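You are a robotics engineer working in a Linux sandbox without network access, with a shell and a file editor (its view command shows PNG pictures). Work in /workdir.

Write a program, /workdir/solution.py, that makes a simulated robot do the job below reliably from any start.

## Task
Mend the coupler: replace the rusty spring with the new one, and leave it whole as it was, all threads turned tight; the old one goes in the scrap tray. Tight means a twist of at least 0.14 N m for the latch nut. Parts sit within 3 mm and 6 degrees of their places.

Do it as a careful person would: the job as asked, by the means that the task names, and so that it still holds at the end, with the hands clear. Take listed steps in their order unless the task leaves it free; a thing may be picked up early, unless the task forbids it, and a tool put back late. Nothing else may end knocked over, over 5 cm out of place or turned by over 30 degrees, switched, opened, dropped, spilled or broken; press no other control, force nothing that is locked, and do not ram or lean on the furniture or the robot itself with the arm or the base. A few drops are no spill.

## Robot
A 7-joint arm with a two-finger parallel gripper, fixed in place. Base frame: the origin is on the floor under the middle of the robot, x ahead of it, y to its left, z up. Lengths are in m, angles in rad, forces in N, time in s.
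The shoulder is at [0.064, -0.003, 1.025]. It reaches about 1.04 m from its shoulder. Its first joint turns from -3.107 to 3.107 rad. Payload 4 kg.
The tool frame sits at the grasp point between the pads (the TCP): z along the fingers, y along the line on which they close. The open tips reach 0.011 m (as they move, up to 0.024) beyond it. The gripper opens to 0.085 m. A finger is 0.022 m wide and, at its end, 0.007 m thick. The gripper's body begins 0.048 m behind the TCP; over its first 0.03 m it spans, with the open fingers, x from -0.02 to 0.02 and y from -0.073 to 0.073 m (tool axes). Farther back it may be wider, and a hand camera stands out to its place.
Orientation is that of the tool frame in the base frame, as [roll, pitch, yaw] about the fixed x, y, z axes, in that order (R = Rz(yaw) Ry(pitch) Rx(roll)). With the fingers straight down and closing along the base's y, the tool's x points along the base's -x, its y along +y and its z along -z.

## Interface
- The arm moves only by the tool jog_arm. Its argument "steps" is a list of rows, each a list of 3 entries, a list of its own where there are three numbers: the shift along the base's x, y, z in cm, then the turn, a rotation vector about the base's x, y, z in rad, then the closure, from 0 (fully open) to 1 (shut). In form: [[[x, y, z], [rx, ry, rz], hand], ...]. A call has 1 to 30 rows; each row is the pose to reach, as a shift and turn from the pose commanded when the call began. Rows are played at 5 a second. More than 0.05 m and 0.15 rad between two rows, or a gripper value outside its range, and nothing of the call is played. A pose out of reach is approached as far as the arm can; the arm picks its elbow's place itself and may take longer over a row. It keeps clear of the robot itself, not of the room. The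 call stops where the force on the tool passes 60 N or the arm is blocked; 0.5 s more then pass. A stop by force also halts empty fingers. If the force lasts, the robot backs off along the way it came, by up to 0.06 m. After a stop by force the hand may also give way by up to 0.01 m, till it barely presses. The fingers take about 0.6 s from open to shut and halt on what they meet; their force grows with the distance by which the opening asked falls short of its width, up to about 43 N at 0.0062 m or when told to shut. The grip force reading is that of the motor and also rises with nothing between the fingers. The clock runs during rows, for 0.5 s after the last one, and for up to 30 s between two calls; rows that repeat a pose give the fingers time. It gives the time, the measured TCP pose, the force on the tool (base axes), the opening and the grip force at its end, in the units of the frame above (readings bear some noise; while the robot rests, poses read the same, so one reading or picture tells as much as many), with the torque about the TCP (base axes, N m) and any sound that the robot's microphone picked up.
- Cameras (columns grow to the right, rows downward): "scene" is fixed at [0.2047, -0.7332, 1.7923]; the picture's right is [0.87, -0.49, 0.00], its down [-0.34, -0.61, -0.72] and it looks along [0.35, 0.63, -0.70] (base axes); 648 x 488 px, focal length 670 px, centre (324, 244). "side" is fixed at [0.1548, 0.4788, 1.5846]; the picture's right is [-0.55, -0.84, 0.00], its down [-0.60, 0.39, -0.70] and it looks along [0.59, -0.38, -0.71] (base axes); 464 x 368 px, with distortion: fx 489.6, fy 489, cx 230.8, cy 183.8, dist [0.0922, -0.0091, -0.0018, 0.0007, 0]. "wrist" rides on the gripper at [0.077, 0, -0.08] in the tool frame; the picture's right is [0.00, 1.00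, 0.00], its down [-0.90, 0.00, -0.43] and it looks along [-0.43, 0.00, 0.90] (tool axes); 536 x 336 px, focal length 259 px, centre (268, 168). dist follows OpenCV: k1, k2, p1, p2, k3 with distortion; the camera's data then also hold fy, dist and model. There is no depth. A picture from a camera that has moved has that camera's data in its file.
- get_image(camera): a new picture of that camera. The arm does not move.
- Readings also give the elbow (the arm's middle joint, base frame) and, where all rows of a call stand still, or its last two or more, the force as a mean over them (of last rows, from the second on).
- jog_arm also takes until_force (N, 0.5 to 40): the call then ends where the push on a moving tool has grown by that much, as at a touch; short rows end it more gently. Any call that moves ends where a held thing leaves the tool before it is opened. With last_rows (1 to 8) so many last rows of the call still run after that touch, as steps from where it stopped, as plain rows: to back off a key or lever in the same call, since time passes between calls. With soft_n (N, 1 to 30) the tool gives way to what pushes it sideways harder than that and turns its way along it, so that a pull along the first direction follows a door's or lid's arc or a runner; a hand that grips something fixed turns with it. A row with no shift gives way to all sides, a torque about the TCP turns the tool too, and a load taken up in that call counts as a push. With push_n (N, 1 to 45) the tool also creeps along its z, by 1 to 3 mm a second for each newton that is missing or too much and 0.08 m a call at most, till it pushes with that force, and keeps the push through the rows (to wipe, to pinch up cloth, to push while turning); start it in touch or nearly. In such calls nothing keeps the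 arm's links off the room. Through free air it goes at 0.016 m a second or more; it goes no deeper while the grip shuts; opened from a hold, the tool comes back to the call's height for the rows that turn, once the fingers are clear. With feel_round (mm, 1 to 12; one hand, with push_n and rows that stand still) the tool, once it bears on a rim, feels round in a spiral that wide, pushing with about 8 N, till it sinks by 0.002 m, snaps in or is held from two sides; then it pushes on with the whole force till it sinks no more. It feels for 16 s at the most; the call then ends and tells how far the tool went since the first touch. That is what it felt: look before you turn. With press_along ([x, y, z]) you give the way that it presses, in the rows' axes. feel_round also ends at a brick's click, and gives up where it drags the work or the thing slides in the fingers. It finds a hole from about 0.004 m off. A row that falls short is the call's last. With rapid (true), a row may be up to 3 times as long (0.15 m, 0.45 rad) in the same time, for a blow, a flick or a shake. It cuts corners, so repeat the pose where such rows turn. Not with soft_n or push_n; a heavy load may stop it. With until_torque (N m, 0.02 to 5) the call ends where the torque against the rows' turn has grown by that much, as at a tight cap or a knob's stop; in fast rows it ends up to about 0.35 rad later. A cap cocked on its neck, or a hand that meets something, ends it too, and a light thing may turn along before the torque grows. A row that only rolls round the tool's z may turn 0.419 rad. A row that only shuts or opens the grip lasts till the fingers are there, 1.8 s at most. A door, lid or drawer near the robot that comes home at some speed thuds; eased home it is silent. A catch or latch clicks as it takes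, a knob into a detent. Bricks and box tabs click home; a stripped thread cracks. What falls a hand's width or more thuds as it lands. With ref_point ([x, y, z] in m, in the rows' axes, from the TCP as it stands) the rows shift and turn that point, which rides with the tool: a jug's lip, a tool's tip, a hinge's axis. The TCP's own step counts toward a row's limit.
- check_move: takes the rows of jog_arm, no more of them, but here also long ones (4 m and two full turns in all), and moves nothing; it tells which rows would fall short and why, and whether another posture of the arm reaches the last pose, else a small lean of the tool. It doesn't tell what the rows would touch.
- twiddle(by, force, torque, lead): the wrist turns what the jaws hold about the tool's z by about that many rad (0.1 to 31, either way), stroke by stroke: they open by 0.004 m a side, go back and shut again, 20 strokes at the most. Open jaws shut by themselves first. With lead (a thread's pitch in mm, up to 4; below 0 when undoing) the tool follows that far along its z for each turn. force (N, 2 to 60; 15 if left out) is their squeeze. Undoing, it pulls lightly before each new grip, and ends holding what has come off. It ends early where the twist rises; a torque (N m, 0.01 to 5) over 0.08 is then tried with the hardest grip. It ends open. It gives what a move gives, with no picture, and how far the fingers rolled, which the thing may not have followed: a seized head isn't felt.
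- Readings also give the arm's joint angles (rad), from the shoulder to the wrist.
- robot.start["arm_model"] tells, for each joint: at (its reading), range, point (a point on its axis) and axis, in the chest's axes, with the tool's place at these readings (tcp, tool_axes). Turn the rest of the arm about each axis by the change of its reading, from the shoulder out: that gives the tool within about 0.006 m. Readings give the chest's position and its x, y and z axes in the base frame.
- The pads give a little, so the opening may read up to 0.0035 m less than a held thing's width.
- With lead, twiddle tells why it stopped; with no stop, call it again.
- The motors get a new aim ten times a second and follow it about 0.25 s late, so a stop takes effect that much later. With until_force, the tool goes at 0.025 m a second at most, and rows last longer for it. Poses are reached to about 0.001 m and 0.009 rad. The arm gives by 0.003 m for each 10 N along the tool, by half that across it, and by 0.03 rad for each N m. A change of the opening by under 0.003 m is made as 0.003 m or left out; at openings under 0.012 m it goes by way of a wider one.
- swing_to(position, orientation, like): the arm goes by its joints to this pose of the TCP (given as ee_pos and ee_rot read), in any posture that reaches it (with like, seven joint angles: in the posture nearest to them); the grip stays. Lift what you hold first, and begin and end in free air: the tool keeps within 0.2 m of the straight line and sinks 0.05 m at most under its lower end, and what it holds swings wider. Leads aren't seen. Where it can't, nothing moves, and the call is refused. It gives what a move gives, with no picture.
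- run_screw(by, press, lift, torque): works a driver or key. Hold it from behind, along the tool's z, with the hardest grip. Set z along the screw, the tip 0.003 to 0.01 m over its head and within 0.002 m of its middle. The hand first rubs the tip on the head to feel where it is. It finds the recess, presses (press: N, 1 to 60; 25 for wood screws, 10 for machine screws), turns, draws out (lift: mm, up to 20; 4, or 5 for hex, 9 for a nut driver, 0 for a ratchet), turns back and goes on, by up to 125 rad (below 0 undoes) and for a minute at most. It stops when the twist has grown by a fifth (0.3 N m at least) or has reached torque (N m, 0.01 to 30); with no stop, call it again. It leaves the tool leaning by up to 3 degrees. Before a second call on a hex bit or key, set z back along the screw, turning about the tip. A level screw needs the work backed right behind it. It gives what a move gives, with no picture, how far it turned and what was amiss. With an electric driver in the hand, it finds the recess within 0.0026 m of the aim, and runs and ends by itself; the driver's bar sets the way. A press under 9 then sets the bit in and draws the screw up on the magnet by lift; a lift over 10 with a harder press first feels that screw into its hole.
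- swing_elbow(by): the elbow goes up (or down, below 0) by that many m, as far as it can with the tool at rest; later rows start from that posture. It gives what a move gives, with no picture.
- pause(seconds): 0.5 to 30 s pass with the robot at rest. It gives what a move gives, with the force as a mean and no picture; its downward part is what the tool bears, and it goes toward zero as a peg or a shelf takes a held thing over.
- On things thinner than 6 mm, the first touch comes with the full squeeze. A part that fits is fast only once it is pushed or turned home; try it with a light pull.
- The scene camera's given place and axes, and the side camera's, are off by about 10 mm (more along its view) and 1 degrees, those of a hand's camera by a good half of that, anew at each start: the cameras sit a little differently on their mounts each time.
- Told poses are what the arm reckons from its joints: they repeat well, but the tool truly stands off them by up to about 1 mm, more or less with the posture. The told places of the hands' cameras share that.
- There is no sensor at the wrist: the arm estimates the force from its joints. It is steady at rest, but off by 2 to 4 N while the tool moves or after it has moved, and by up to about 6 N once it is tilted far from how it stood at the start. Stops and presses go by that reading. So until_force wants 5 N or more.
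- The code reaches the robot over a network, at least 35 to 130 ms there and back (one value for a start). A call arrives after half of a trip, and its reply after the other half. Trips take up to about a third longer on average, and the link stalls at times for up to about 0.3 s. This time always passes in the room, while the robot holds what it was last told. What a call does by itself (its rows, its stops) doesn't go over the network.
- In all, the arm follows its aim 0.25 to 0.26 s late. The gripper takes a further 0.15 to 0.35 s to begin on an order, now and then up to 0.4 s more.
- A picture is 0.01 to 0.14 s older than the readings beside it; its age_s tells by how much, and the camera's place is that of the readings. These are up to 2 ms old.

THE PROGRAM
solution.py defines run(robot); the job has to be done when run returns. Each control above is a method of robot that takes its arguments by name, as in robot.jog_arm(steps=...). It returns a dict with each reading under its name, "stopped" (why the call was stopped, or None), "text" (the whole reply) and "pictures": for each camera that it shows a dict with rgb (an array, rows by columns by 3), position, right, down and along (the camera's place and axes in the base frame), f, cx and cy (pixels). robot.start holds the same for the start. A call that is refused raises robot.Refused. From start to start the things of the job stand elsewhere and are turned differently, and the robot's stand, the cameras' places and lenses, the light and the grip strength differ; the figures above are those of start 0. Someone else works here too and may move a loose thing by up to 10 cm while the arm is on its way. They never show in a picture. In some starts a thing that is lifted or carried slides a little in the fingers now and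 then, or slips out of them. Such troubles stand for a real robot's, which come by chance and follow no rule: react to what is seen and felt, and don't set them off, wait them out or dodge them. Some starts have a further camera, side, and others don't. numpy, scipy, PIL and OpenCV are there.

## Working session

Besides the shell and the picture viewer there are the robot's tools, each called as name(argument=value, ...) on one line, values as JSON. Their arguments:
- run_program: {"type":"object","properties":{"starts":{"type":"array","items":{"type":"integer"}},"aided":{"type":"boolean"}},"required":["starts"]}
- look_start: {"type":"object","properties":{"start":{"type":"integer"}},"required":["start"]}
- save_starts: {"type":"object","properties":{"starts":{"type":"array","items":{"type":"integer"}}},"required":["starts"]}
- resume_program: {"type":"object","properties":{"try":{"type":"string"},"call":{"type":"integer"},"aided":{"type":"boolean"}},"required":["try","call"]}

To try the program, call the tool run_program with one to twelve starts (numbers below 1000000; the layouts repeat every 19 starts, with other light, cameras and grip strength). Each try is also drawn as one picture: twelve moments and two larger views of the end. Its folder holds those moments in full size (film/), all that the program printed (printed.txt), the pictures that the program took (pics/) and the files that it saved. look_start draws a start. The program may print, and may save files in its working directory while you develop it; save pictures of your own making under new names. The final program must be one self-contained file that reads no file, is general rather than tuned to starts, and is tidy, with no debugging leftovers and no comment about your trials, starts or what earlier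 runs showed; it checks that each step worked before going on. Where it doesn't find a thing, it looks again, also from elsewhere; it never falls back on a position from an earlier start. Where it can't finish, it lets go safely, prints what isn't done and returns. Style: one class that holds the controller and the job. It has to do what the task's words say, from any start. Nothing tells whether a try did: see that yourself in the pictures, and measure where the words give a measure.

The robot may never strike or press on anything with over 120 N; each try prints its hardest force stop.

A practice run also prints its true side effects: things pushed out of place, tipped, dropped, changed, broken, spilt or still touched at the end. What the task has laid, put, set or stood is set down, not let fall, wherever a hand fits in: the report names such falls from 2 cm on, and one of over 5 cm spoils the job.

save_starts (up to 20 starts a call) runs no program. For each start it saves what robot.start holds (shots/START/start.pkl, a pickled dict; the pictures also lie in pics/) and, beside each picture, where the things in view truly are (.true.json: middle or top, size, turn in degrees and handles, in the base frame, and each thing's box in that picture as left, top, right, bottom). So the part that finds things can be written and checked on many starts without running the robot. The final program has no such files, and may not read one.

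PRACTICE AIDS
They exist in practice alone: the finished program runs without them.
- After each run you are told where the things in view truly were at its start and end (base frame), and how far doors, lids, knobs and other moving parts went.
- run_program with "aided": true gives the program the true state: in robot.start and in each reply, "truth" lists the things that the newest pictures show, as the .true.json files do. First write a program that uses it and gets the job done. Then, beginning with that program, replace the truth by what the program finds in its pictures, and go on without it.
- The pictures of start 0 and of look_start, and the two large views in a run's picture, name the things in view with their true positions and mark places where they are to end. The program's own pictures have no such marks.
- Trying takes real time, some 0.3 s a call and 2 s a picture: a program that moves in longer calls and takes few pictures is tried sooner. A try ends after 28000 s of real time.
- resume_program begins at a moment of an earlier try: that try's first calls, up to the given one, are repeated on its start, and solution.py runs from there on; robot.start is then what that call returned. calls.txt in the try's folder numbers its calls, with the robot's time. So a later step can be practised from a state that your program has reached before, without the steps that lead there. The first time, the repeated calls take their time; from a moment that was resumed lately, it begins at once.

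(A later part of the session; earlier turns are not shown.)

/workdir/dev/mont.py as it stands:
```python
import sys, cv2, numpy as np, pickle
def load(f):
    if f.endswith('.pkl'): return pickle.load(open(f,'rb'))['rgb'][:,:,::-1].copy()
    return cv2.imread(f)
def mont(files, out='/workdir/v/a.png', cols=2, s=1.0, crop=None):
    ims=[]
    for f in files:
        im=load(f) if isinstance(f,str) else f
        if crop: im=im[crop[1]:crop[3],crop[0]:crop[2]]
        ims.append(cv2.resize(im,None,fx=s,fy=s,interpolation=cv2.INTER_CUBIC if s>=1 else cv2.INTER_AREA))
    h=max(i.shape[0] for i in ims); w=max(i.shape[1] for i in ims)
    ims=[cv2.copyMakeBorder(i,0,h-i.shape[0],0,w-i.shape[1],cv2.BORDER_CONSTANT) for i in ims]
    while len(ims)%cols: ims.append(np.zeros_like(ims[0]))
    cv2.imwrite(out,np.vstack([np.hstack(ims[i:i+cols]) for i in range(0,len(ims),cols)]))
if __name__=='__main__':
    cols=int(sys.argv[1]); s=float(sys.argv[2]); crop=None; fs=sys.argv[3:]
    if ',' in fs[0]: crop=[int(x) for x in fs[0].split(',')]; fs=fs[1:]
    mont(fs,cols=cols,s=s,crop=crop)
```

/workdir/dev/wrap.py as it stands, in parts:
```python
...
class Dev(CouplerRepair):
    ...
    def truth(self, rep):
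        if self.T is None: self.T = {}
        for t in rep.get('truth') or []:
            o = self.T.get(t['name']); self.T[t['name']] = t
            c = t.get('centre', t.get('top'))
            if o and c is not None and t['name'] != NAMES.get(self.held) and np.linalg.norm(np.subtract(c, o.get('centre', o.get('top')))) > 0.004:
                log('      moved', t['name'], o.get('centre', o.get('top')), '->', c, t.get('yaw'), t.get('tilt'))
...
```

run_program(starts=[38,39,42,44], aided=true)

```text
start 38: the program ran to its end; ended at 655 s after 38 calls; force stops 0; side effects: none; picture: runs/009_start38/film.png
truly, at the start (base frame, m): ball coupler middle [0.675, 0.102, 0.798], turned -104.0 degrees; new spring middle [0.755, 0.335, 0.761], turned -93.0 degrees; ball clamp middle [0.682, 0.131, 0.83], turned -104.0 degrees; latch washer middle [0.68, 0.122, 0.837], turned -104.0 degrees; latch nut middle [0.68, 0.122, 0.846], turned -104.0 degrees; rusty spring middle [0.68, 0.122, 0.807], turned -104.0 degrees; scrap top [0.696, -0.165, 0.744], turned -88.0 degrees
truly, at the end (base frame, m): ball coupler middle [0.675, 0.102, 0.798], turned -103.0 degrees; new spring middle [0.755, 0.335, 0.761], turned -93.0 degrees; ball clamp middle [0.682, 0.131, 0.83], turned -105.0 degrees; latch washer middle [0.68, 0.122, 0.838], turned -105.0 degrees; latch nut middle [0.66, 0.127, 0.8], turned -85.0 degrees; rusty spring middle [0.68, 0.122, 0.807], turned -104.0 degrees; scrap top [0.696, -0.165, 0.744], turned -88.0 degrees; coupler leaflet middle [0.954, 0.1, 0.873], turned -89.0 degrees; latch parts tray middle [0.711, 0.358, 0.746], turned -93.0 degrees; scrap tray middle [0.696, -0.165, 0.754], turned -88.0 degrees; leg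 eye middle [0.42, -0.03, 0.752], turned -95.0 degrees; blue bullet plug middle [0.727, 0.484, 0.746], turned 90.0 degrees; blue bullet plug middle [0.727, 0.516, 0.746], turned 90.0 degrees; blue test lead middle [0.854, 0.5, 0.742]; yellow bullet plug middle [0.727, 0.539, 0.746], turned 90.0 degrees; brown bullet plug middle [0.727, -0.299, 0.746], turned 90.0 degrees
Trying again, since the nut slipped out of the fingers.
Stopped because the nut did not come off. Not done: take the nut off; take the clamp and washer off; put the rusty spring in the scrap tray; fit the new spring; fit the clamp and washer; fit the nut; tighten the nut; check the finished latch.

start 39: the program ran to its end; ended at 544 s after 133 calls; force stops 0; side effects: none; picture: runs/009_start39/film.png
truly, at the start (base frame, m): ball coupler middle [0.463, -0.444, 0.798], turned 40.0 degrees; new spring middle [0.258, -0.568, 0.761], turned 43.0 degrees; ball clamp middle [0.44, -0.463, 0.83], turned 40.0 degrees; latch washer middle [0.448, -0.457, 0.837], turned 40.0 degrees; latch nut middle [0.448, -0.457, 0.846], turned 40.0 degrees; rusty spring middle [0.448, -0.457, 0.807], turned 40.0 degrees; scrap top [0.674, -0.282, 0.744], turned 53.0 degrees; coupler leaflet middle [0.275, -0.281, 0.873], turned 47.0 degrees; brown test lead middle [0.644, -0.057, 0.742]; green test lead middle [0.683, -0.018, 0.742]; brown bullet plug middle [0.723, -0.158, 0.746], turned -135.0 degrees; scrap tray middle [0.674, -0.282, 0.754], turned 53.0 degrees; brown bullet plug middle [0.745, -0.136, 0.746], turned -135.0 degrees
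truly, at the end (base frame, m): ball coupler middle [0.463, -0.444, 0.798], turned 40.0 degrees; new spring middle [0.448, -0.456, 0.807], turned 41.0 degrees; ball clamp middle [0.441, -0.462, 0.83], turned 40.0 degrees; latch washer middle [0.448, -0.456, 0.837], turned 40.0 degrees; latch nut middle [0.448, -0.456, 0.846], turned -5.0 degrees; rusty spring middle [0.674, -0.283, 0.761], turned 40.0 degrees; scrap top [0.674, -0.282, 0.744], turned 53.0 degrees; coupler leaflet middle [0.275, -0.281, 0.873], turned 47.0 degrees; latch parts tray middle [0.274, -0.614, 0.746], turned 43.0 degrees; scrap tray middle [0.674, -0.282, 0.754], turned 53.0 degrees; leg eye middle [0.75, -0.566, 0.752], turned 40.0 degrees; blue bullet plug middle [0.169, -0.712, 0.746], turned -135.0 degrees
Trying again, since the stud was not felt where it was seen.
The coupler is mended and the rusty spring is in the scrap tray.

start 42: the program ran to its end; ended at 551 s after 135 calls; force stops 0; side effects: none; picture: runs/009_start42/film.png
truly, at the start (base frame, m): ball coupler middle [0.644, -0.254, 0.798], turned 102.0 degrees; new spring middle [0.588, -0.485, 0.761], turned 94.0 degrees; ball clamp middle [0.65, -0.283, 0.83], turned 102.0 degrees; latch washer middle [0.649, -0.274, 0.837], turned 102.0 degrees; latch nut middle [0.648, -0.274, 0.846], turned 102.0 degrees; rusty spring middle [0.648, -0.274, 0.807], turned 102.0 degrees; scrap top [0.671, 0.027, 0.744], turned 100.0 degrees; brown test lead middle [0.496, 0.165, 0.742]; green test lead middle [0.496, 0.22, 0.742]; brown bullet plug middle [0.623, 0.149, 0.746], turned -90.0 degrees; brown bullet plug middle [0.623, 0.181, 0.746], turned -90.0 degrees; green bullet plug middle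 [0.623, 0.204, 0.746], turned -90.0 degrees
truly, at the end (base frame, m): ball coupler middle [0.644, -0.254, 0.798], turned 102.0 degrees; new spring middle [0.648, -0.275, 0.807], turned -114.0 degrees; ball clamp middle [0.65, -0.283, 0.83], turned 102.0 degrees; latch washer middle [0.648, -0.274, 0.837], turned 102.0 degrees; latch nut middle [0.648, -0.274, 0.846], turned 57.0 degrees; rusty spring middle [0.672, 0.019, 0.761], turned 102.0 degrees; scrap top [0.671, 0.027, 0.744], turned 100.0 degrees; coupler leaflet middle [0.389, -0.25, 0.873], turned 90.0 degrees; latch parts tray middle [0.634, -0.502, 0.746], turned 94.0 degrees; scrap tray middle [0.671, 0.027, 0.754], turned 100.0 degrees; leg eye middle [0.93, -0.12, 0.752], turned 85.0 degrees; blue bullet plug middle [0.623, -0.634, 0.746], turned -90.0 degrees
The coupler is mended and the rusty spring is in the scrap tray.

start 44: the program ran to its end; ended at 629 s after 37 calls; force stops 0; side effects: none; picture: runs/009_start44/film.png
truly, at the start (base frame, m): ball coupler middle [0.63, -0.086, 0.798], turned 73.0 degrees; new spring middle [0.597, -0.325, 0.761], turned 86.0 degrees; ball clamp middle [0.622, -0.114, 0.83], turned 73.0 degrees; latch washer middle [0.624, -0.105, 0.837], turned 73.0 degrees; latch nut middle [0.624, -0.105, 0.846], turned 73.0 degrees; rusty spring middle [0.624, -0.105, 0.807], turned 73.0 degrees; scrap top [0.675, 0.173, 0.744], turned 92.0 degrees; coupler leaflet middle [0.401, -0.075, 0.873], turned 89.0 degrees
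truly, at the end (base frame, m): ball coupler middle [0.63, -0.086, 0.798], turned 73.0 degrees; new spring middle [0.597, -0.325, 0.761], turned 86.0 degrees; ball clamp middle [0.621, -0.115, 0.83], turned 73.0 degrees; latch washer middle [0.624, -0.105, 0.838], turned 73.0 degrees; latch nut middle [0.618, -0.056, 0.797], turned -71.0 degrees; rusty spring middle [0.624, -0.105, 0.807], turned 73.0 degrees; scrap top [0.675, 0.173, 0.744], turned 92.0 degrees; coupler leaflet middle [0.401, -0.075, 0.873], turned 89.0 degrees; latch parts tray middle [0.641, -0.348, 0.746], turned 86.0 degrees; scrap tray middle [0.675, 0.173, 0.754], turned 92.0 degrees; leg eye middle [0.93, 0.03, 0.752], turned 85.0 degrees; blue bullet plug middle [0.623, -0.484, 0.746], turned -90.0 degrees; brown bullet plug middle [0.623, 0.299, 0.746], turned -90.0 degrees; blue bullet plug middle [0.623, -0.516, 0.746], turned -90.0 degrees; blue test lead middle [0.496, -0.5, 0.742]
Trying again, since the nut slipped out of the fingers.
Stopped because the nut did not come off. Not done: take the nut off; take the clamp and washer off; put the rusty spring in the scrap tray; fit the new spring; fit the clamp and washer; fit the nut; tighten the nut; check the finished latch.
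```

```bash
cd /workdir; head -42 runs/009_start38/log.txt | cut -c1-210; echo; sed -n 14,36p runs/009_start44/log.txt | cut -c1-210; echo; head -24 runs/009_start39/log.txt | cut -c1-200
```

```text
   0.0 __init__ [ 321.8  328.3 1060.2] az 180 lean 0 F [-0.1, -0.2, 0.0] w 85.1 q3 0.00 q7 2.25  
== find_coupler
   1.3 find_coupler [ 322.1  328.6 1099.6] az 180 lean 0 F [-1.1, -0.8, 0.8] w 85.1 q3 -0.00 q7 2.25  
   6.6 overview<find_coupler [ 598.4  149.9 1090.6] az 27 lean 23 F [1.3, 0.0, 1.3] w 85.1 q3 0.55 q7 0.38  
   7.9 overview<find_coupler [ 623.5  133.7 1090. ] az 13 lean 25 F [0.0, 1.1, -1.1] w 85.1 q3 0.59 q7 0.22  
      pic 000_overview
   9.5 overview<find_coupler [ 524.4   89.3 1089.8] az 11 lean 25 F [1.1, -0.6, -0.1] w 85.1 q3 0.61 q7 0.08  
      pic 001_overview
      moved blue bullet plug [0.727, 0.484, 0.746] -> [0.727, 0.516, 0.746] 90.0 90
  14.0 measure_stud<find_coupler [681.7 118.6 950.1] az -104 lean 0 F [-0.6, -1.8, -0.1] w 85.1 q3 0.89 q7 -1.68  
      moved blue bullet plug [0.727, 0.516, 0.746] -> [0.727, 0.484, 0.746] 90.0 90
      moved blue bullet plug [0.727, 0.484, 0.746] -> [0.727, 0.516, 0.746] 90.0 90
      pic 002_measure_stud
      moved blue bullet plug [0.727, 0.516, 0.746] -> [0.727, 0.484, 0.746] 90.0 90
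      moved blue bullet plug [0.727, 0.484, 0.746] -> [0.727, 0.516, 0.746] 90.0 90
  16.1 measure_stud<find_coupler [680.9 120.3 885. ] az -104 lean 0 F [-0.8, -0.6, 0.2] w 85.1 q3 0.89 q7 -1.62  
      moved blue bullet plug [0.727, 0.516, 0.746] -> [0.727, 0.484, 0.746] 90.0 90
      moved blue bullet plug [0.727, 0.484, 0.746] -> [0.727, 0.516, 0.746] 90.0 90
      pic 003_measure_stud
      moved blue bullet plug [0.727, 0.516, 0.746] -> [0.727, 0.484, 0.746] 90.0 90
      moved blue bullet plug [0.727, 0.484, 0.746] -> [0.727, 0.516, 0.746] 90.0 90
  18.1 measure_stud<find_coupler [680.9 120.1 894.5] az -104 lean 0 F [-0.4, -1.1, 0.3] w 85.1 q3 0.89 q7 -1.63  
      moved blue bullet plug [0.727, 0.516, 0.746] -> [0.727, 0.484, 0.746] 90.0 90
      moved blue bullet plug [0.727, 0.484, 0.746] -> [0.727, 0.516, 0.746] 90.0 90
  19.7 grip<measure_stud [680.9 120.2 894.2] az -104 lean 0 F [-0.4, -1.1, 0.3] w 0.0 q3 0.89 q7 -1.63  
      moved blue bullet plug [0.727, 0.516, 0.746] -> [0.727, 0.484, 0.746] 90.0 90
      moved blue bullet plug [0.727, 0.484, 0.746] -> [0.727, 0.516, 0.746] 90.0 90
  20.5 measure_stud<find_coupler [680.6 120.9 887.2] az -104 lean 0 F [1.4, -1.5, 1.9] w 0.0 q3 0.88 q7 -1.63  
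      moved blue bullet plug [0.727, 0.516, 0.746] -> [0.727, 0.484, 0.746] 90.0 90
      moved blue bullet plug [0.727, 0.484, 0.746] -> [0.727, 0.516, 0.746] 90.0 90
  22.5 feel_down<measure_stud [680.7 120.4 880.4] az -104 lean 0 F [0.4, -1.4, 2.9] w 0.0 q3 0.88 q7 -1.62  stopped in row 6: the force on the tool changed by
      moved blue bullet plug [0.727, 0.516, 0.746] -> [0.727, 0.484, 0.746] 90.0 90
      moved blue bullet plug [0.727, 0.484, 0.746] -> [0.727, 0.516, 0.746] 90.0 90
  23.3 measure_stud<find_coupler [680.5 120.7 893.5] az -104 lean 0 F [-1.1, -1.6, 0.2] w 0.0 q3 0.88 q7 -1.63  
   stud [680.7 120.8 855.9] -103.49832728385614 mount [-4.6  0.9 -3.6 -1.3  1.4 -9.7] true {'name': 'latch nut', 'centre': [0.68, 0.122, 0.846], 'size': [0.019, 0.022, 0.014], 'yaw': -104.0, 'tilt': 0, 'foot_to
== remove_nut
      moved blue bullet plug [0.727, 0.516, 0.746] -> [0.727, 0.484, 0.746] 90.0 90
      moved blue bullet plug [0.727, 0.484, 0.746] -> [0.727, 0.516, 0.746] 90.0 90
  26.3 grip<remove_nut [680.8 120.8 894.3] az -103 lean 0 F [-0.7, -2.1, 0.3] w 32.0 q3 0.88 q7 -1.62  
      moved blue bullet plug [0.727, 0.516, 0.746] -> [0.727, 0.484, 0.746] 90.0 90
      moved blue bullet plug [0.727, 0.484, 0.746] -> [0.727, 0.516, 0.746] 90.0 90
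  28.2 remove_nut [680.6 120.7 864.8] az -74 lean 0 F [0.1, -1.6, 0.7] w 32.0 q3 0.75 q7 -1.13  

      moved blue bullet plug [0.623, -0.484, 0.746] -> [0.623, -0.516, 0.746] -90.0 90
      pic 003_measure_stud
      moved blue bullet plug [0.623, -0.516, 0.746] -> [0.623, -0.484, 0.746] -90.0 90
      moved blue bullet plug [0.623, -0.484, 0.746] -> [0.623, -0.516, 0.746] -90.0 90
  16.8 measure_stud<find_coupler [ 623.4 -103.1  895. ] az 73 lean 0 F [0.5, 0.4, 0.3] w 85.1 q3 -0.36 q7 1.27  
      moved blue bullet plug [0.623, -0.516, 0.746] -> [0.623, -0.484, 0.746] -90.0 90
      moved blue bullet plug [0.623, -0.484, 0.746] -> [0.623, -0.516, 0.746] -90.0 90
  18.3 grip<measure_stud [ 623.8 -103.2  895.2] az 73 lean 0 F [0.6, 1.3, 0.7] w 0.0 q3 -0.36 q7 1.27  
      moved blue bullet plug [0.623, -0.516, 0.746] -> [0.623, -0.484, 0.746] -90.0 90
      moved blue bullet plug [0.623, -0.484, 0.746] -> [0.623, -0.516, 0.746] -90.0 90
  19.1 measure_stud<find_coupler [ 624.  -103.   887.6] az 73 lean 0 F [-0.9, -0.3, 1.5] w 0.0 q3 -0.36 q7 1.27  
      moved blue bullet plug [0.623, -0.516, 0.746] -> [0.623, -0.484, 0.746] -90.0 90
      moved blue bullet plug [0.623, -0.484, 0.746] -> [0.623, -0.516, 0.746] -90.0 90
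  20.9 feel_down<measure_stud [ 623.6 -102.8  881.3] az 73 lean 0 F [-0.1, -0.2, 2.7] w 0.0 q3 -0.36 q7 1.26  stopped in row 6: the force on the tool changed by
      moved blue bullet plug [0.623, -0.516, 0.746] -> [0.623, -0.484, 0.746] -90.0 90
      moved blue bullet plug [0.623, -0.484, 0.746] -> [0.623, -0.516, 0.746] -90.0 90
  21.6 measure_stud<find_coupler [ 623.7 -103.9  894.7] az 73 lean 0 F [0.1, 0.0, -0.8] w 0.0 q3 -0.36 q7 1.27  
   stud [ 623.4 -103.6  856.8] 73.06772388317219 mount [  2.9   4.6 -13.   -8.2 -11.7  -4.1] true {'name': 'latch nut', 'centre': [0.624, -0.105, 0.846], 'size': [0.019, 0.022, 0.014], 'yaw': 73.0, 'tilt': 0, '
== remove_nut
      moved blue bullet plug [0.623, -0.516, 0.746] -> [0.623, -0.484, 0.746] -90.0 90
      moved blue bullet plug [0.623, -0.484, 0.746] -> [0.623, -0.516, 0.746] -90.0 90
  24.0 grip<remove_nut [ 623.6 -103.9  894.4] az 73 lean 0 F [0.4, 0.5, 0.0] w 31.8 q3 -0.36 q7 1.27  
      moved blue bullet plug [0.623, -0.516, 0.746] -> [0.623, -0.484, 0.746] -90.0 90

      moved brown bullet plug [0.723, -0.158, 0.746] -> [0.745, -0.136, 0.746] -135.0 90
   0.0 __init__ [ 456.5  -87.  1082.5] az -180 lean 0 F [0.0, 0.0, -0.1] w 85.1 q3 0.51 q7 -2.80  
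== find_coupler
      moved brown bullet plug [0.745, -0.136, 0.746] -> [0.723, -0.158, 0.746] -135.0 90
   1.3 find_coupler [ 456.5  -86.9 1099.9] az -180 lean 0 F [-0.4, -2.7, -1.3] w 85.1 q3 0.51 q7 -2.80  
   6.3 overview<find_coupler [ 408.5 -427.  1090.2] az -51 lean 25 F [0.1, -2.8, -1.6] w 85.1 q3 0.36 q7 0.13  
      pic 000_overview
   7.8 overview<find_coupler [ 344.1 -339.7 1089.6] az -50 lean 25 F [-0.4, -3.2, -0.1] w 85.1 q3 0.35 q7 0.01  
      pic 001_overview
  11.7 measure_stud<find_coupler [ 446.4 -463.1  950.2] az 40 lean 0 F [-0.2, -3.7, 1.1] w 85.1 q3 0.07 q7 1.61  
      pic 002_measure_stud
      moved blue bullet plug [0.169, -0.712, 0.746] -> [0.146, -0.735, 0.746] -135.0 90
  13.4 measure_stud<find_coupler [ 447.6 -456.4  885. ] az 40 lean 0 F [-0.9, -3.3, -0.1] w 85.1 q3 0.07 q7 1.60  
      moved blue bullet plug [0.146, -0.735, 0.746] -> [0.169, -0.712, 0.746] -135.0 90
      moved blue bullet plug [0.169, -0.712, 0.746] -> [0.146, -0.735, 0.746] -135.0 90
      pic 003_measure_stud
      moved blue bullet plug [0.146, -0.735, 0.746] -> [0.169, -0.712, 0.746] -135.0 90
      moved blue bullet plug [0.169, -0.712, 0.746] -> [0.146, -0.735, 0.746] -135.0 90
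  15.3 measure_stud<find_coupler [ 446.7 -457.1  894.5] az 40 lean 0 F [0.5, -1.5, 0.5] w 85.1 q3 0.07 q7 1.60  
      moved blue bullet plug [0.146, -0.735, 0.746] -> [0.169, -0.712, 0.746] -135.0 90
      moved blue bullet plug [0.169, -0.712, 0.746] -> [0.146, -0.735, 0.746] -135.0 90
  17.1 grip<measure_stud [ 446.8 -457.1  894.5] az 40 lean 0 F [0.5, -1.4, 0.6] w 0.0 q3 0.07 q7 1.60  
      moved blue bullet plug [0.146, -0.735, 0.746] -> [0.169, -0.712, 0.746] -135.0 90
      moved blue bullet plug [0.169, -0.712, 0.746] -> [0.146, -0.735, 0.746] -135.0 90
```

```bash
cd /workdir; sed -i "s/if o and c is not None and t\['name'\]/if o and c is not None and 'plug' not in t['name'] and t['name']/" dev/wrap.py
L(){ grep -v 'bullet plug' runs/$1/log.txt; }; L 009_start38 | sed -n '18,36p' | cut -c1-200; echo; L 009_start44 | sed -n '17,33p' | cut -c1-200; echo; L 009_start39 | sed -n '13,32p' | cut -c1-200
```

```text
   stud [680.7 120.8 855.9] -103.49832728385614 mount [-4.6  0.9 -3.6 -1.3  1.4 -9.7] true {'name': 'latch nut', 'centre': [0.68, 0.122, 0.846], 'size': [0.019, 0.022, 0.014], 'yaw': -104.0, 'tilt': 0
== remove_nut
  26.3 grip<remove_nut [680.8 120.8 894.3] az -103 lean 0 F [-0.7, -2.1, 0.3] w 32.0 q3 0.88 q7 -1.62  
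  28.2 remove_nut [680.6 120.7 864.8] az -74 lean 0 F [0.1, -1.6, 0.7] w 32.0 q3 0.75 q7 -1.13  
      moved latch nut [0.68, 0.122, 0.846] -> [0.68, 0.122, 0.85] 147.0 0
 106.1 twiddle<remove_nut [679.8 121.5 869.2] az 177 lean 1 F [-1.4, -1.3, 1.5] w 29.0 q3 -0.51 q7 2.66 -16.93 
 175.5 twiddle<remove_nut [679.9 121.9 872.6] az -173 lean 1 F [-0.2, -1.4, -0.8] w 29.0 q3 -0.60 q7 2.80 -12.741 
      moved latch nut [0.68, 0.122, 0.853] -> [0.68, 0.121, 0.861] -23.0 1
 226.6 twiddle<remove_nut [680.2 121.9 881.5] az -173 lean 1 F [0.3, -2.0, -0.2] w 18.8 q3 -0.61 q7 2.79 -9.425 it has come off its thread and is still held
 227.4 grip<take_hold [680.2 121.8 881.4] az -173 lean 1 F [0.2, -2.0, -0.1] w 18.8 q3 -0.61 q7 2.79  
 228.4 lift_off<remove_nut [680.  121.6 896. ] az -173 lean 1 F [0.0, -1.3, 0.7] w 18.8 q3 -0.62 q7 2.80  
      pic 004_lift_off nut true in tool [-0.  -0.2 21.1] yaw 150 tilt 1 hold [-0.1 -0.1 19.7]
 231.4 set_down<put_aside [653.6 151.9 895.3] az 107 lean 1 F [-1.1, -0.8, -0.4] w 0.0 q3 -0.33 q7 1.45  stopped in row 11: the held thing left the tool; t
!! the nut slipped out of the fingers
 232.4 grip<let_go [653.6 152.  895.3] az 107 lean 1 F [-0.9, -0.9, -0.4] w 11.9 q3 -0.33 q7 1.45  
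 233.6 grip<remove_nut [653.6 152.  895.2] az 107 lean 1 F [-1.0, -0.7, -0.4] w 32.0 q3 -0.33 q7 1.45  
 238.7 remove_nut [679.2 122.3 895.5] az -66 lean 0 F [-0.1, -0.7, 0.9] w 32.0 q3 0.33 q7 -1.20  
 239.8 remove_nut [681.5 121.2 864.9] az -73 lean 0 F [0.0, -0.7, 0.7] w 32.0 q3 0.35 q7 -1.31  
      moved latch nut [0.655, 0.155, 0.827] -> [0.66, 0.127, 0.8] -85.0 90

  21.6 measure_stud<find_coupler [ 623.7 -103.9  894.7] az 73 lean 0 F [0.1, 0.0, -0.8] w 0.0 q3 -0.36 q7 1.27  
   stud [ 623.4 -103.6  856.8] 73.06772388317219 mount [  2.9   4.6 -13.   -8.2 -11.7  -4.1] true {'name': 'latch nut', 'centre': [0.624, -0.105, 0.846], 'size': [0.019, 0.022, 0.014], 'yaw': 73.0, 't
== remove_nut
  24.0 grip<remove_nut [ 623.6 -103.9  894.4] az 73 lean 0 F [0.4, 0.5, 0.0] w 31.8 q3 -0.36 q7 1.27  
  25.8 remove_nut [ 623.2 -103.7  865.9] az 103 lean 0 F [0.3, 0.2, 1.3] w 31.8 q3 -0.47 q7 1.72  
  96.2 twiddle<remove_nut [ 623.9 -105.1  869.4] az 173 lean 0 F [-0.5, 0.8, 0.5] w 29.0 q3 -0.72 q7 2.81 -13.788 
 165.2 twiddle<remove_nut [ 624.1 -104.8  871.7] az 173 lean 0 F [-0.1, 0.4, -0.2] w 29.0 q3 -0.70 q7 2.81 -12.566 
      moved latch nut [0.624, -0.105, 0.852] -> [0.624, -0.105, 0.859] 142.0 1
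 232.1 twiddle<remove_nut [ 623.9 -104.8  879.1] az 173 lean 0 F [0.1, 0.1, 0.0] w 18.9 q3 -0.71 q7 2.81 -12.566 it has come off its thread and is still held
 232.8 grip<take_hold [ 623.8 -104.8  879. ] az 173 lean 0 F [0.1, 0.4, -0.2] w 18.9 q3 -0.71 q7 2.81  
 233.9 lift_off<remove_nut [ 623.9 -105.   897.5] az 173 lean 0 F [1.3, 1.1, -1.0] w 18.9 q3 -0.72 q7 2.83  
      pic 004_lift_off nut true in tool [ 0.1 -0.3 19.7] yaw -31 tilt 1 hold [-0.  -0.  19.7]
 235.7 set_down<put_aside [593.  -46.1 898. ] az 134 lean 0 F [0.0, -0.2, 0.4] w 0.0 q3 -0.57 q7 2.12  stopped in row 6: the held thing left the tool; th
!! the nut slipped out of the fingers
 236.9 grip<let_go [592.8 -46.2 897.8] az 134 lean 0 F [-0.3, -0.3, 0.4] w 11.9 q3 -0.57 q7 2.12  
 238.2 grip<remove_nut [592.8 -46.2 897.8] az 134 lean 0 F [-0.3, 0.0, 0.3] w 31.8 q3 -0.57 q7 2.12  
 239.9 remove_nut [ 623.6 -103.7  866.1] az 103 lean 0 F [0.0, 0.9, 0.6] w 31.8 q3 -0.41 q7 1.75  

  17.1 grip<measure_stud [ 446.8 -457.1  894.5] az 40 lean 0 F [0.5, -1.4, 0.6] w 0.0 q3 0.07 q7 1.60  
  17.9 measure_stud<find_coupler [ 447.  -457.5  888.3] az 40 lean 0 F [0.7, -2.2, 2.6] w 0.0 q3 0.07 q7 1.60  
  19.6 feel_down<measure_stud [ 446.5 -457.5  880.7] az 40 lean 0 F [0.6, -0.9, 6.4] w 0.0 q3 0.06 q7 1.60  
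!! the stud was not felt where it was seen
  21.2 grip<let_go [ 446.3 -457.3  880.6] az 40 lean 0 F [1.3, -1.5, 1.6] w 11.9 q3 0.06 q7 1.60  
  22.0 rise<let_go [ 446.9 -457.5  895.8] az 40 lean 0 F [-0.4, -2.0, -0.7] w 11.9 q3 0.06 q7 1.60  
  23.5 grip<find_coupler [ 446.8 -457.6  895.7] az 40 lean 0 F [-0.3, -2.0, -0.7] w 84.7 q3 0.06 q7 1.60  
  25.3 find_coupler [ 446.3 -458.1 1099.8] az 40 lean 0 F [-0.9, -0.5, 1.6] w 84.7 q3 0.06 q7 1.59  
  29.3 overview<find_coupler [ 409.2 -426.3 1089.6] az -50 lean 25 F [-0.7, -2.8, -0.8] w 84.7 q3 0.36 q7 0.13  
      pic 004_overview
  30.9 overview<find_coupler [ 342.3 -333.8 1089.9] az -50 lean 25 F [0.0, -2.7, -0.1] w 84.7 q3 0.34 q7 -0.00  
      pic 005_overview
  34.7 measure_stud<find_coupler [ 445.9 -456.3  949.6] az 40 lean 0 F [-0.3, -1.6, 2.0] w 84.7 q3 0.07 q7 1.60  
      pic 006_measure_stud
  36.6 measure_stud<find_coupler [ 447.9 -457.2  884.6] az 40 lean 0 F [0.2, -2.2, -1.5] w 84.7 q3 0.07 q7 1.60  
      pic 007_measure_stud
  38.6 measure_stud<find_coupler [ 446.5 -457.1  895.1] az 40 lean 0 F [-1.2, -1.2, -2.2] w 84.7 q3 0.07 q7 1.60  
  40.9 grip<measure_stud [ 446.5 -457.3  895. ] az 40 lean 0 F [-1.1, -1.2, -2.1] w 0.0 q3 0.07 q7 1.60  
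  41.7 measure_stud<find_coupler [ 447.1 -456.7  887.4] az 40 lean 0 F [0.0, -2.1, -0.1] w 0.0 q3 0.07 q7 1.60  
  43.5 feel_down<measure_stud [ 447.  -456.6  880.7] az 40 lean 0 F [0.0, -0.9, 1.7] w 0.0 q3 0.07 q7 1.60  stopped in row 6: the force on the tool changed by
```

```bash
cd /workdir; sed -n '15,28p' runs/009_start38/calls.txt | cut -c1-120; echo; sed -n '14,24p' runs/009_start44/calls.txt | cut -c1-120; for s in 39 42; do echo $s; grep -v 'bullet plug' runs/009_start$s/log.txt | grep -E 'true in tool|moved|==|!!|feel_down|twiddle' | cut -c1-170 | tail -n +4; done
```

```text
15 22.5 s jog_arm
16 23.3 s jog_arm
17 26.3 s jog_arm
18 28.2 s jog_arm
19 106.1 s twiddle
20 175.5 s twiddle
21 226.6 s twiddle
22 227.4 s jog_arm
23 228.4 s jog_arm
24 228.5 s get_image
25 231.4 s jog_arm
26 232.4 s jog_arm
27 233.6 s jog_arm
28 238.7 s jog_arm

14 19.1 s jog_arm
15 20.9 s jog_arm
16 21.6 s jog_arm
17 24.0 s jog_arm
18 25.8 s jog_arm
19 96.2 s twiddle
20 165.2 s twiddle
21 232.1 s twiddle
22 232.8 s jog_arm
23 233.9 s jog_arm
24 234.0 s get_image
39
  43.5 feel_down<measure_stud [ 447.  -456.6  880.7] az 40 lean 0 F [0.0, -0.9, 1.7] w 0.0 q3 0.07 q7 1.60  stopped in row 6: the force on the tool changed by
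== remove_nut
 119.2 twiddle<remove_nut [ 448.  -456.   867.9] az 129 lean 0 F [0.3, -3.7, -0.4] w 29.0 q3 -0.46 q7 2.88 -13.614 
 188.2 twiddle<remove_nut [ 447.5 -456.   871.7] az 129 lean 1 F [-0.8, -1.6, 0.6] w 29.0 q3 -0.50 q7 2.85 -12.566 
      moved latch nut [0.448, -0.457, 0.852] -> [0.447, -0.456, 0.86] 99.0 1
 254.8 twiddle<remove_nut [ 446.9 -456.2  879.3] az 129 lean 1 F [0.8, -0.9, -0.9] w 18.9 q3 -0.52 q7 2.85 -12.566 it has come off its thread and is still held
      pic 008_lift_off nut true in tool [ 0.8  0.9 20.1] yaw -30 tilt 1 hold [ 0.2  0.  19.6]
      pic 009_set_down nut true in tool [ 1.5 -0.2 19.8] yaw -30 tilt 1 hold [ 0.2  0.  19.6]
 262.5 feel_down<set_down [ 455.  -289.5  767. ] az 40 lean 1 F [-0.2, -1.7, 1.5] w 18.9 q3 -0.13 q7 1.19  stopped in row 5: the force on the tool changed by
== remove_clamp
      moved latch washer [0.447, -0.456, 0.838] -> [0.448, -0.457, 0.886] 40.0 0
      pic 010_lift_off clamp true in tool [-6.3 -0.4 18.4] yaw 0 tilt 0 hold [ 0.2 -0.  19.1]
      moved latch washer [0.448, -0.457, 0.885] -> [0.537, -0.241, 0.761] 40.0 0
      pic 011_set_down clamp true in tool [-6.5 -0.4 18.3] yaw 0 tilt 0 hold [ 0.2 -0.  19.1]
      moved latch washer [0.537, -0.241, 0.761] -> [0.537, -0.241, 0.754] 40.0 0
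 277.6 feel_down<set_down [ 535.1 -242.   764.8] az 40 lean 0 F [0.6, -1.7, 1.2] w 38.1 q3 -0.14 q7 1.05  stopped in row 6: the force on the tool changed by
== scrap_old_spring
      pic 012_lift_off old spring true in tool [ 2.  -0.3 23.9] yaw 0 tilt 0 hold [-0.3  0.  24.4]
      pic 013_scrap_place old spring true in tool [ 2.7 -0.6 24. ] yaw 0 tilt 0 hold [-0.3  0.  24.4]
      pic 014_set_down old spring true in tool [ 2.2 -0.5 24.1] yaw 0 tilt 0 hold [-0.3  0.  24.4]
 295.1 feel_down<set_down [ 673.2 -283.8  784.6] az 40 lean 0 F [0.1, -2.3, 3.0] w 17.1 q3 -0.13 q7 1.08  stopped in row 6: the force on the tool changed by
== fit_spring
      pic 018_fetch new spring true in tool [ 4.3 -0.8 24.9] yaw 2 tilt 1 hold [ 0.4  0.  25.9]
      pic 019_put_on_stud new spring true in tool [ 5.3 -0.4 24.9] yaw 2 tilt 1 hold [ 0.4  0.  25.9]
 315.2 feel_down<put_on_stud [ 445.8 -457.5  892.6] az 40 lean 0 F [-1.0, -2.3, 0.0] w 17.1 q3 -0.15 q7 1.49  
 319.6 feel_down<put_on_stud [ 446.1 -457.7  832.1] az 40 lean 0 F [0.7, -1.8, 0.9] w 17.1 q3 -0.15 q7 1.48  stopped in row 18: the force on the tool changed b
== fit_clamp
      moved latch washer [0.537, -0.241, 0.753] -> [0.537, -0.242, 0.779] 40.0 0
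      pic 024_fetch clamp true in tool [-4.9 -0.2 18.2] yaw 0 tilt 0 hold [ 0.2 -0.  19.1]
      moved latch washer [0.537, -0.242, 0.779] -> [0.449, -0.456, 0.88] 40.0 0
      pic 025_put_on_stud clamp true in tool [-5.5 -0.4 18.3] yaw 0 tilt 0 hold [ 0.2 -0.  19.1]
      moved latch washer [0.449, -0.456, 0.88] -> [0.449, -0.456, 0.873] 40.0 0
      moved latch washer [0.449, -0.456, 0.873] -> [0.448, -0.456, 0.864] 40.0 0
 337.9 feel_down<put_on_stud [ 445.9 -457.5  875.2] az 40 lean 0 F [0.8, -0.1, 0.2] w 38.1 q3 -0.15 q7 1.49  
      moved latch washer [0.448, -0.456, 0.864] -> [0.448, -0.456, 0.838] 40.0 0
 340.4 feel_down<put_on_stud [ 446.  -457.7  848.1] az 40 lean 0 F [-1.4, -1.2, 2.4] w 38.1 q3 -0.15 q7 1.48  stopped in row 9: the force on the tool changed by
== fit_nut
      pic 030_fetch nut true in tool [ 4.5 -0.2 19.7] yaw -30 tilt 0 hold [-0.1  0.  20.3]
      pic 031_put_on_stud nut true in tool [ 4.2 -0.7 19.4] yaw -30 tilt 0 hold [-0.1  0.  20.3]
 357.4 feel_down<put_on_stud [ 445.9 -457.5  877.9] az 40 lean 0 F [-1.2, -4.2, 1.5] w 18.9 q3 -0.16 q7 1.48  
 358.6 feel_down<put_on_stud [ 445.7 -457.9  874. ] az 40 lean 0 F [-1.1, -2.5, 2.5] w 18.9 q3 -0.16 q7 1.49  stopped in row 3: the force on the tool changed by
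== tighten_nut
      moved latch nut [0.448, -0.456, 0.855] -> [0.448, -0.456, 0.851] 89.0 0
 426.6 twiddle<tighten_nut [ 447.8 -455.9  871.4] az 120 lean 1 F [-0.3, -2.5, 0.5] w 29.0 q3 0.91 q7 -2.89 17.453 
      moved latch nut [0.448, -0.456, 0.851] -> [0.448, -0.456, 0.847] -81.0 0
 498.3 twiddle<tighten_nut [ 447.9 -456.3  868. ] az 129 lean 1 F [-1.4, -0.7, -1.2] w 29.0 q3 0.86 q7 -2.74 15.533 
 536.1 twiddle<tighten_nut [ 448.  -456.9  867.1] az -94 lean 1 F [-1.6, -1.3, 0.4] w 29.0 q3 0.33 q7 -0.61 4.73 the twist at the wrist rose to the torque asked fo
== inspect
42
  99.7 twiddle<remove_nut [ 648.4 -273.   868.5] az 152 lean 0 F [1.5, 0.0, -0.2] w 29.1 q3 -0.63 q7 2.83 -12.915 
 169.1 twiddle<remove_nut [ 648.3 -272.9  872. ] az 151 lean 1 F [-0.6, -0.2, -1.1] w 29.1 q3 -0.52 q7 2.86 -12.566 
      moved latch nut [0.648, -0.274, 0.852] -> [0.648, -0.274, 0.86] 121.0 0
 235.7 twiddle<remove_nut [ 648.1 -273.3  879.8] az 151 lean 1 F [1.1, -0.7, -1.5] w 18.8 q3 -0.49 q7 2.87 -12.566 it has come off its thread and is still held
      pic 004_lift_off nut true in tool [-0.4 -1.1 20.2] yaw -30 tilt 0 hold [-0.2 -0.1 19.6]
      pic 005_set_down nut true in tool [-2.6  0.5 20. ] yaw -30 tilt 0 hold [-0.2 -0.1 19.6]
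 243.1 feel_down<set_down [ 744.  -135.9  766.7] az 102 lean 1 F [1.0, -0.1, 0.5] w 18.8 q3 -0.31 q7 1.87  stopped in row 7: the force on the tool changed by
== remove_clamp
      moved latch washer [0.648, -0.274, 0.838] -> [0.648, -0.274, 0.886] 102.0 0
      pic 006_lift_off clamp true in tool [-13.3   0.5  18.1] yaw -0 tilt 0 hold [-0.1  0.  18.6]
      moved latch washer [0.648, -0.274, 0.886] -> [0.543, -0.371, 0.759] 102.0 0
      pic 007_set_down clamp true in tool [-12.9   0.1  18.3] yaw -0 tilt 0 hold [-0.1  0.  18.6]
      moved latch washer [0.543, -0.371, 0.759] -> [0.544, -0.371, 0.754] 102.0 0
 257.7 feel_down<set_down [ 543.7 -368.6  764.8] az 102 lean 1 F [-0.5, -0.2, -1.4] w 38.1 q3 -0.32 q7 2.22  stopped in row 7: the force on the tool changed by
== scrap_old_spring
      pic 008_lift_off old spring true in tool [-3.   0.4 25.5] yaw 0 tilt 0 hold [ 0.   0.  25.7]
      pic 009_scrap_place old spring true in tool [-3.4  0.6 25.3] yaw 0 tilt 0 hold [ 0.   0.  25.7]
      pic 010_set_down old spring true in tool [-2.5  0.9 25.7] yaw 0 tilt 0 hold [ 0.   0.  25.7]
 274.1 feel_down<set_down [670.9  20.4 786.8] az 102 lean 0 F [1.0, -2.0, 0.6] w 17.1 q3 -0.31 q7 1.56  stopped in row 7: the force on the tool changed by
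== fit_spring
      pic 014_fetch new spring true in tool [ 0.1  3.4 25.1] yaw 140 tilt 1 hold [-0.9 -0.  25.2]
      pic 015_set_down new spring true in tool [-1.4  0.5 25.3] yaw 140 tilt 1 hold [-0.9 -0.  25.2]
 300.4 feel_down<set_down [ 527.7 -280.9  781.8] az 102 lean 3 F [-0.3, -1.0, -1.3] w 17.1 q3 -0.32 q7 2.13  stopped in row 6: the force on the tool changed by
      pic 019_fetch new spring true in tool [-3.   0.4 25.4] yaw 141 tilt 0 hold [-0.1 -0.  25.5]
      pic 020_put_on_stud new spring true in tool [-2.7  0.2 33.4] yaw 144 tilt 1 hold [-0.1 -0.  25.5]
 317.8 feel_down<put_on_stud [ 647.6 -272.   893.8] az 102 lean 0 F [2.7, -0.7, 0.4] w 17.1 q3 -0.33 q7 2.08  
 321.7 feel_down<put_on_stud [ 647.8 -272.2  840.2] az 102 lean 0 F [0.2, -0.5, -0.7] w 17.1 q3 -0.32 q7 2.06  stopped in row 17: the force on the tool changed b
 323.1 feel_down<put_on_stud [ 647.8 -272.1  840.2] az 102 lean 0 F [0.4, -0.7, -1.3] w 17.1 q3 -0.32 q7 2.06  stopped in row 4: the force on the tool changed by
== fit_clamp
      moved latch washer [0.543, -0.371, 0.753] -> [0.543, -0.37, 0.778] 102.0 0
      pic 025_fetch clamp true in tool [-12.4   0.7  19.8] yaw -1 tilt 0 hold [ 0.3 -0.  19.4]
      moved latch washer [0.543, -0.37, 0.778] -> [0.648, -0.273, 0.881] 102.0 0
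      pic 026_put_on_stud clamp true in tool [-12.    0.3  19.4] yaw -0 tilt 0 hold [ 0.3 -0.  19.4]
      moved latch washer [0.648, -0.273, 0.881] -> [0.648, -0.273, 0.873] 102.0 0
      moved latch washer [0.648, -0.273, 0.873] -> [0.648, -0.273, 0.864] 102.0 0
 341.6 feel_down<put_on_stud [ 647.8 -272.   876.1] az 102 lean 0 F [1.9, -0.8, -1.4] w 38.1 q3 -0.34 q7 2.07  
      moved latch washer [0.648, -0.273, 0.864] -> [0.648, -0.274, 0.838] 102.0 0
 344.2 feel_down<put_on_stud [ 647.5 -272.6  849.3] az 102 lean 0 F [-1.0, 0.9, -2.0] w 38.1 q3 -0.33 q7 2.07  stopped in row 9: the force on the tool changed by
== fit_nut
      pic 031_fetch nut true in tool [-2.6  0.6 19.4] yaw -30 tilt 0 hold [ 0.1  0.  20. ]
      pic 032_put_on_stud nut true in tool [-2.3  0.9 19.8] yaw -30 tilt 0 hold [ 0.1  0.  20. ]
 362.8 feel_down<put_on_stud [ 647.6 -272.3  877.5] az 102 lean 0 F [0.7, -1.9, -1.5] w 18.8 q3 -0.32 q7 2.08  
 364.1 feel_down<put_on_stud [ 648.5 -272.9  874.8] az 102 lean 0 F [0.9, -1.5, -1.3] w 18.8 q3 -0.32 q7 2.08  stopped in row 3: the force on the tool changed by
== tighten_nut
      moved latch nut [0.648, -0.274, 0.855] -> [0.648, -0.274, 0.851] 131.0 0
 432.2 twiddle<tighten_nut [ 648.7 -273.   873.5] az 161 lean 1 F [0.7, -1.3, -0.9] w 29.1 q3 0.66 q7 -2.75 17.802 
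      moved latch nut [0.648, -0.274, 0.851] -> [0.648, -0.274, 0.847] -49.0 0
 504.4 twiddle<tighten_nut [ 648.7 -272.6  869.8] az 161 lean 1 F [1.6, -2.1, -1.6] w 29.1 q3 0.67 q7 -2.76 15.708 
 542.9 twiddle<tighten_nut [ 648.3 -272.7  869.5] az -32 lean 1 F [-1.6, -1.9, -1.0] w 29.1 q3 0.08 q7 -0.09 4.259 the twist at the wrist rose to the torque asked fo
== inspect
```

```bash
cd /workdir; ls runs/009_start38/film runs/009_start38/pics | head -40; python3 dev/mont.py 2 1 $(ls runs/009_start38/film/* | tail -2) $(ls runs/009_start44/film/* | tail -2)
```

```text
runs/009_start38/film:
00_0s.png
01_7s.png
02_14s.png
03_26s.png
04_106s.png
05_227s.png
06_239s.png
07_385s.png
08_456s.png
09_560s.png
10_620s.png
11_655s.png

runs/009_start38/pics:
000_scene.json
000_scene.png
000_side.json
000_side.png
000_wrist.json
000_wrist.png
002_scene.json
002_scene.png
006_wrist.json
006_wrist.png
008_wrist.json
008_wrist.png
011_wrist.json
011_wrist.png
013_wrist.json
013_wrist.png
031_wrist.json
031_wrist.png
```

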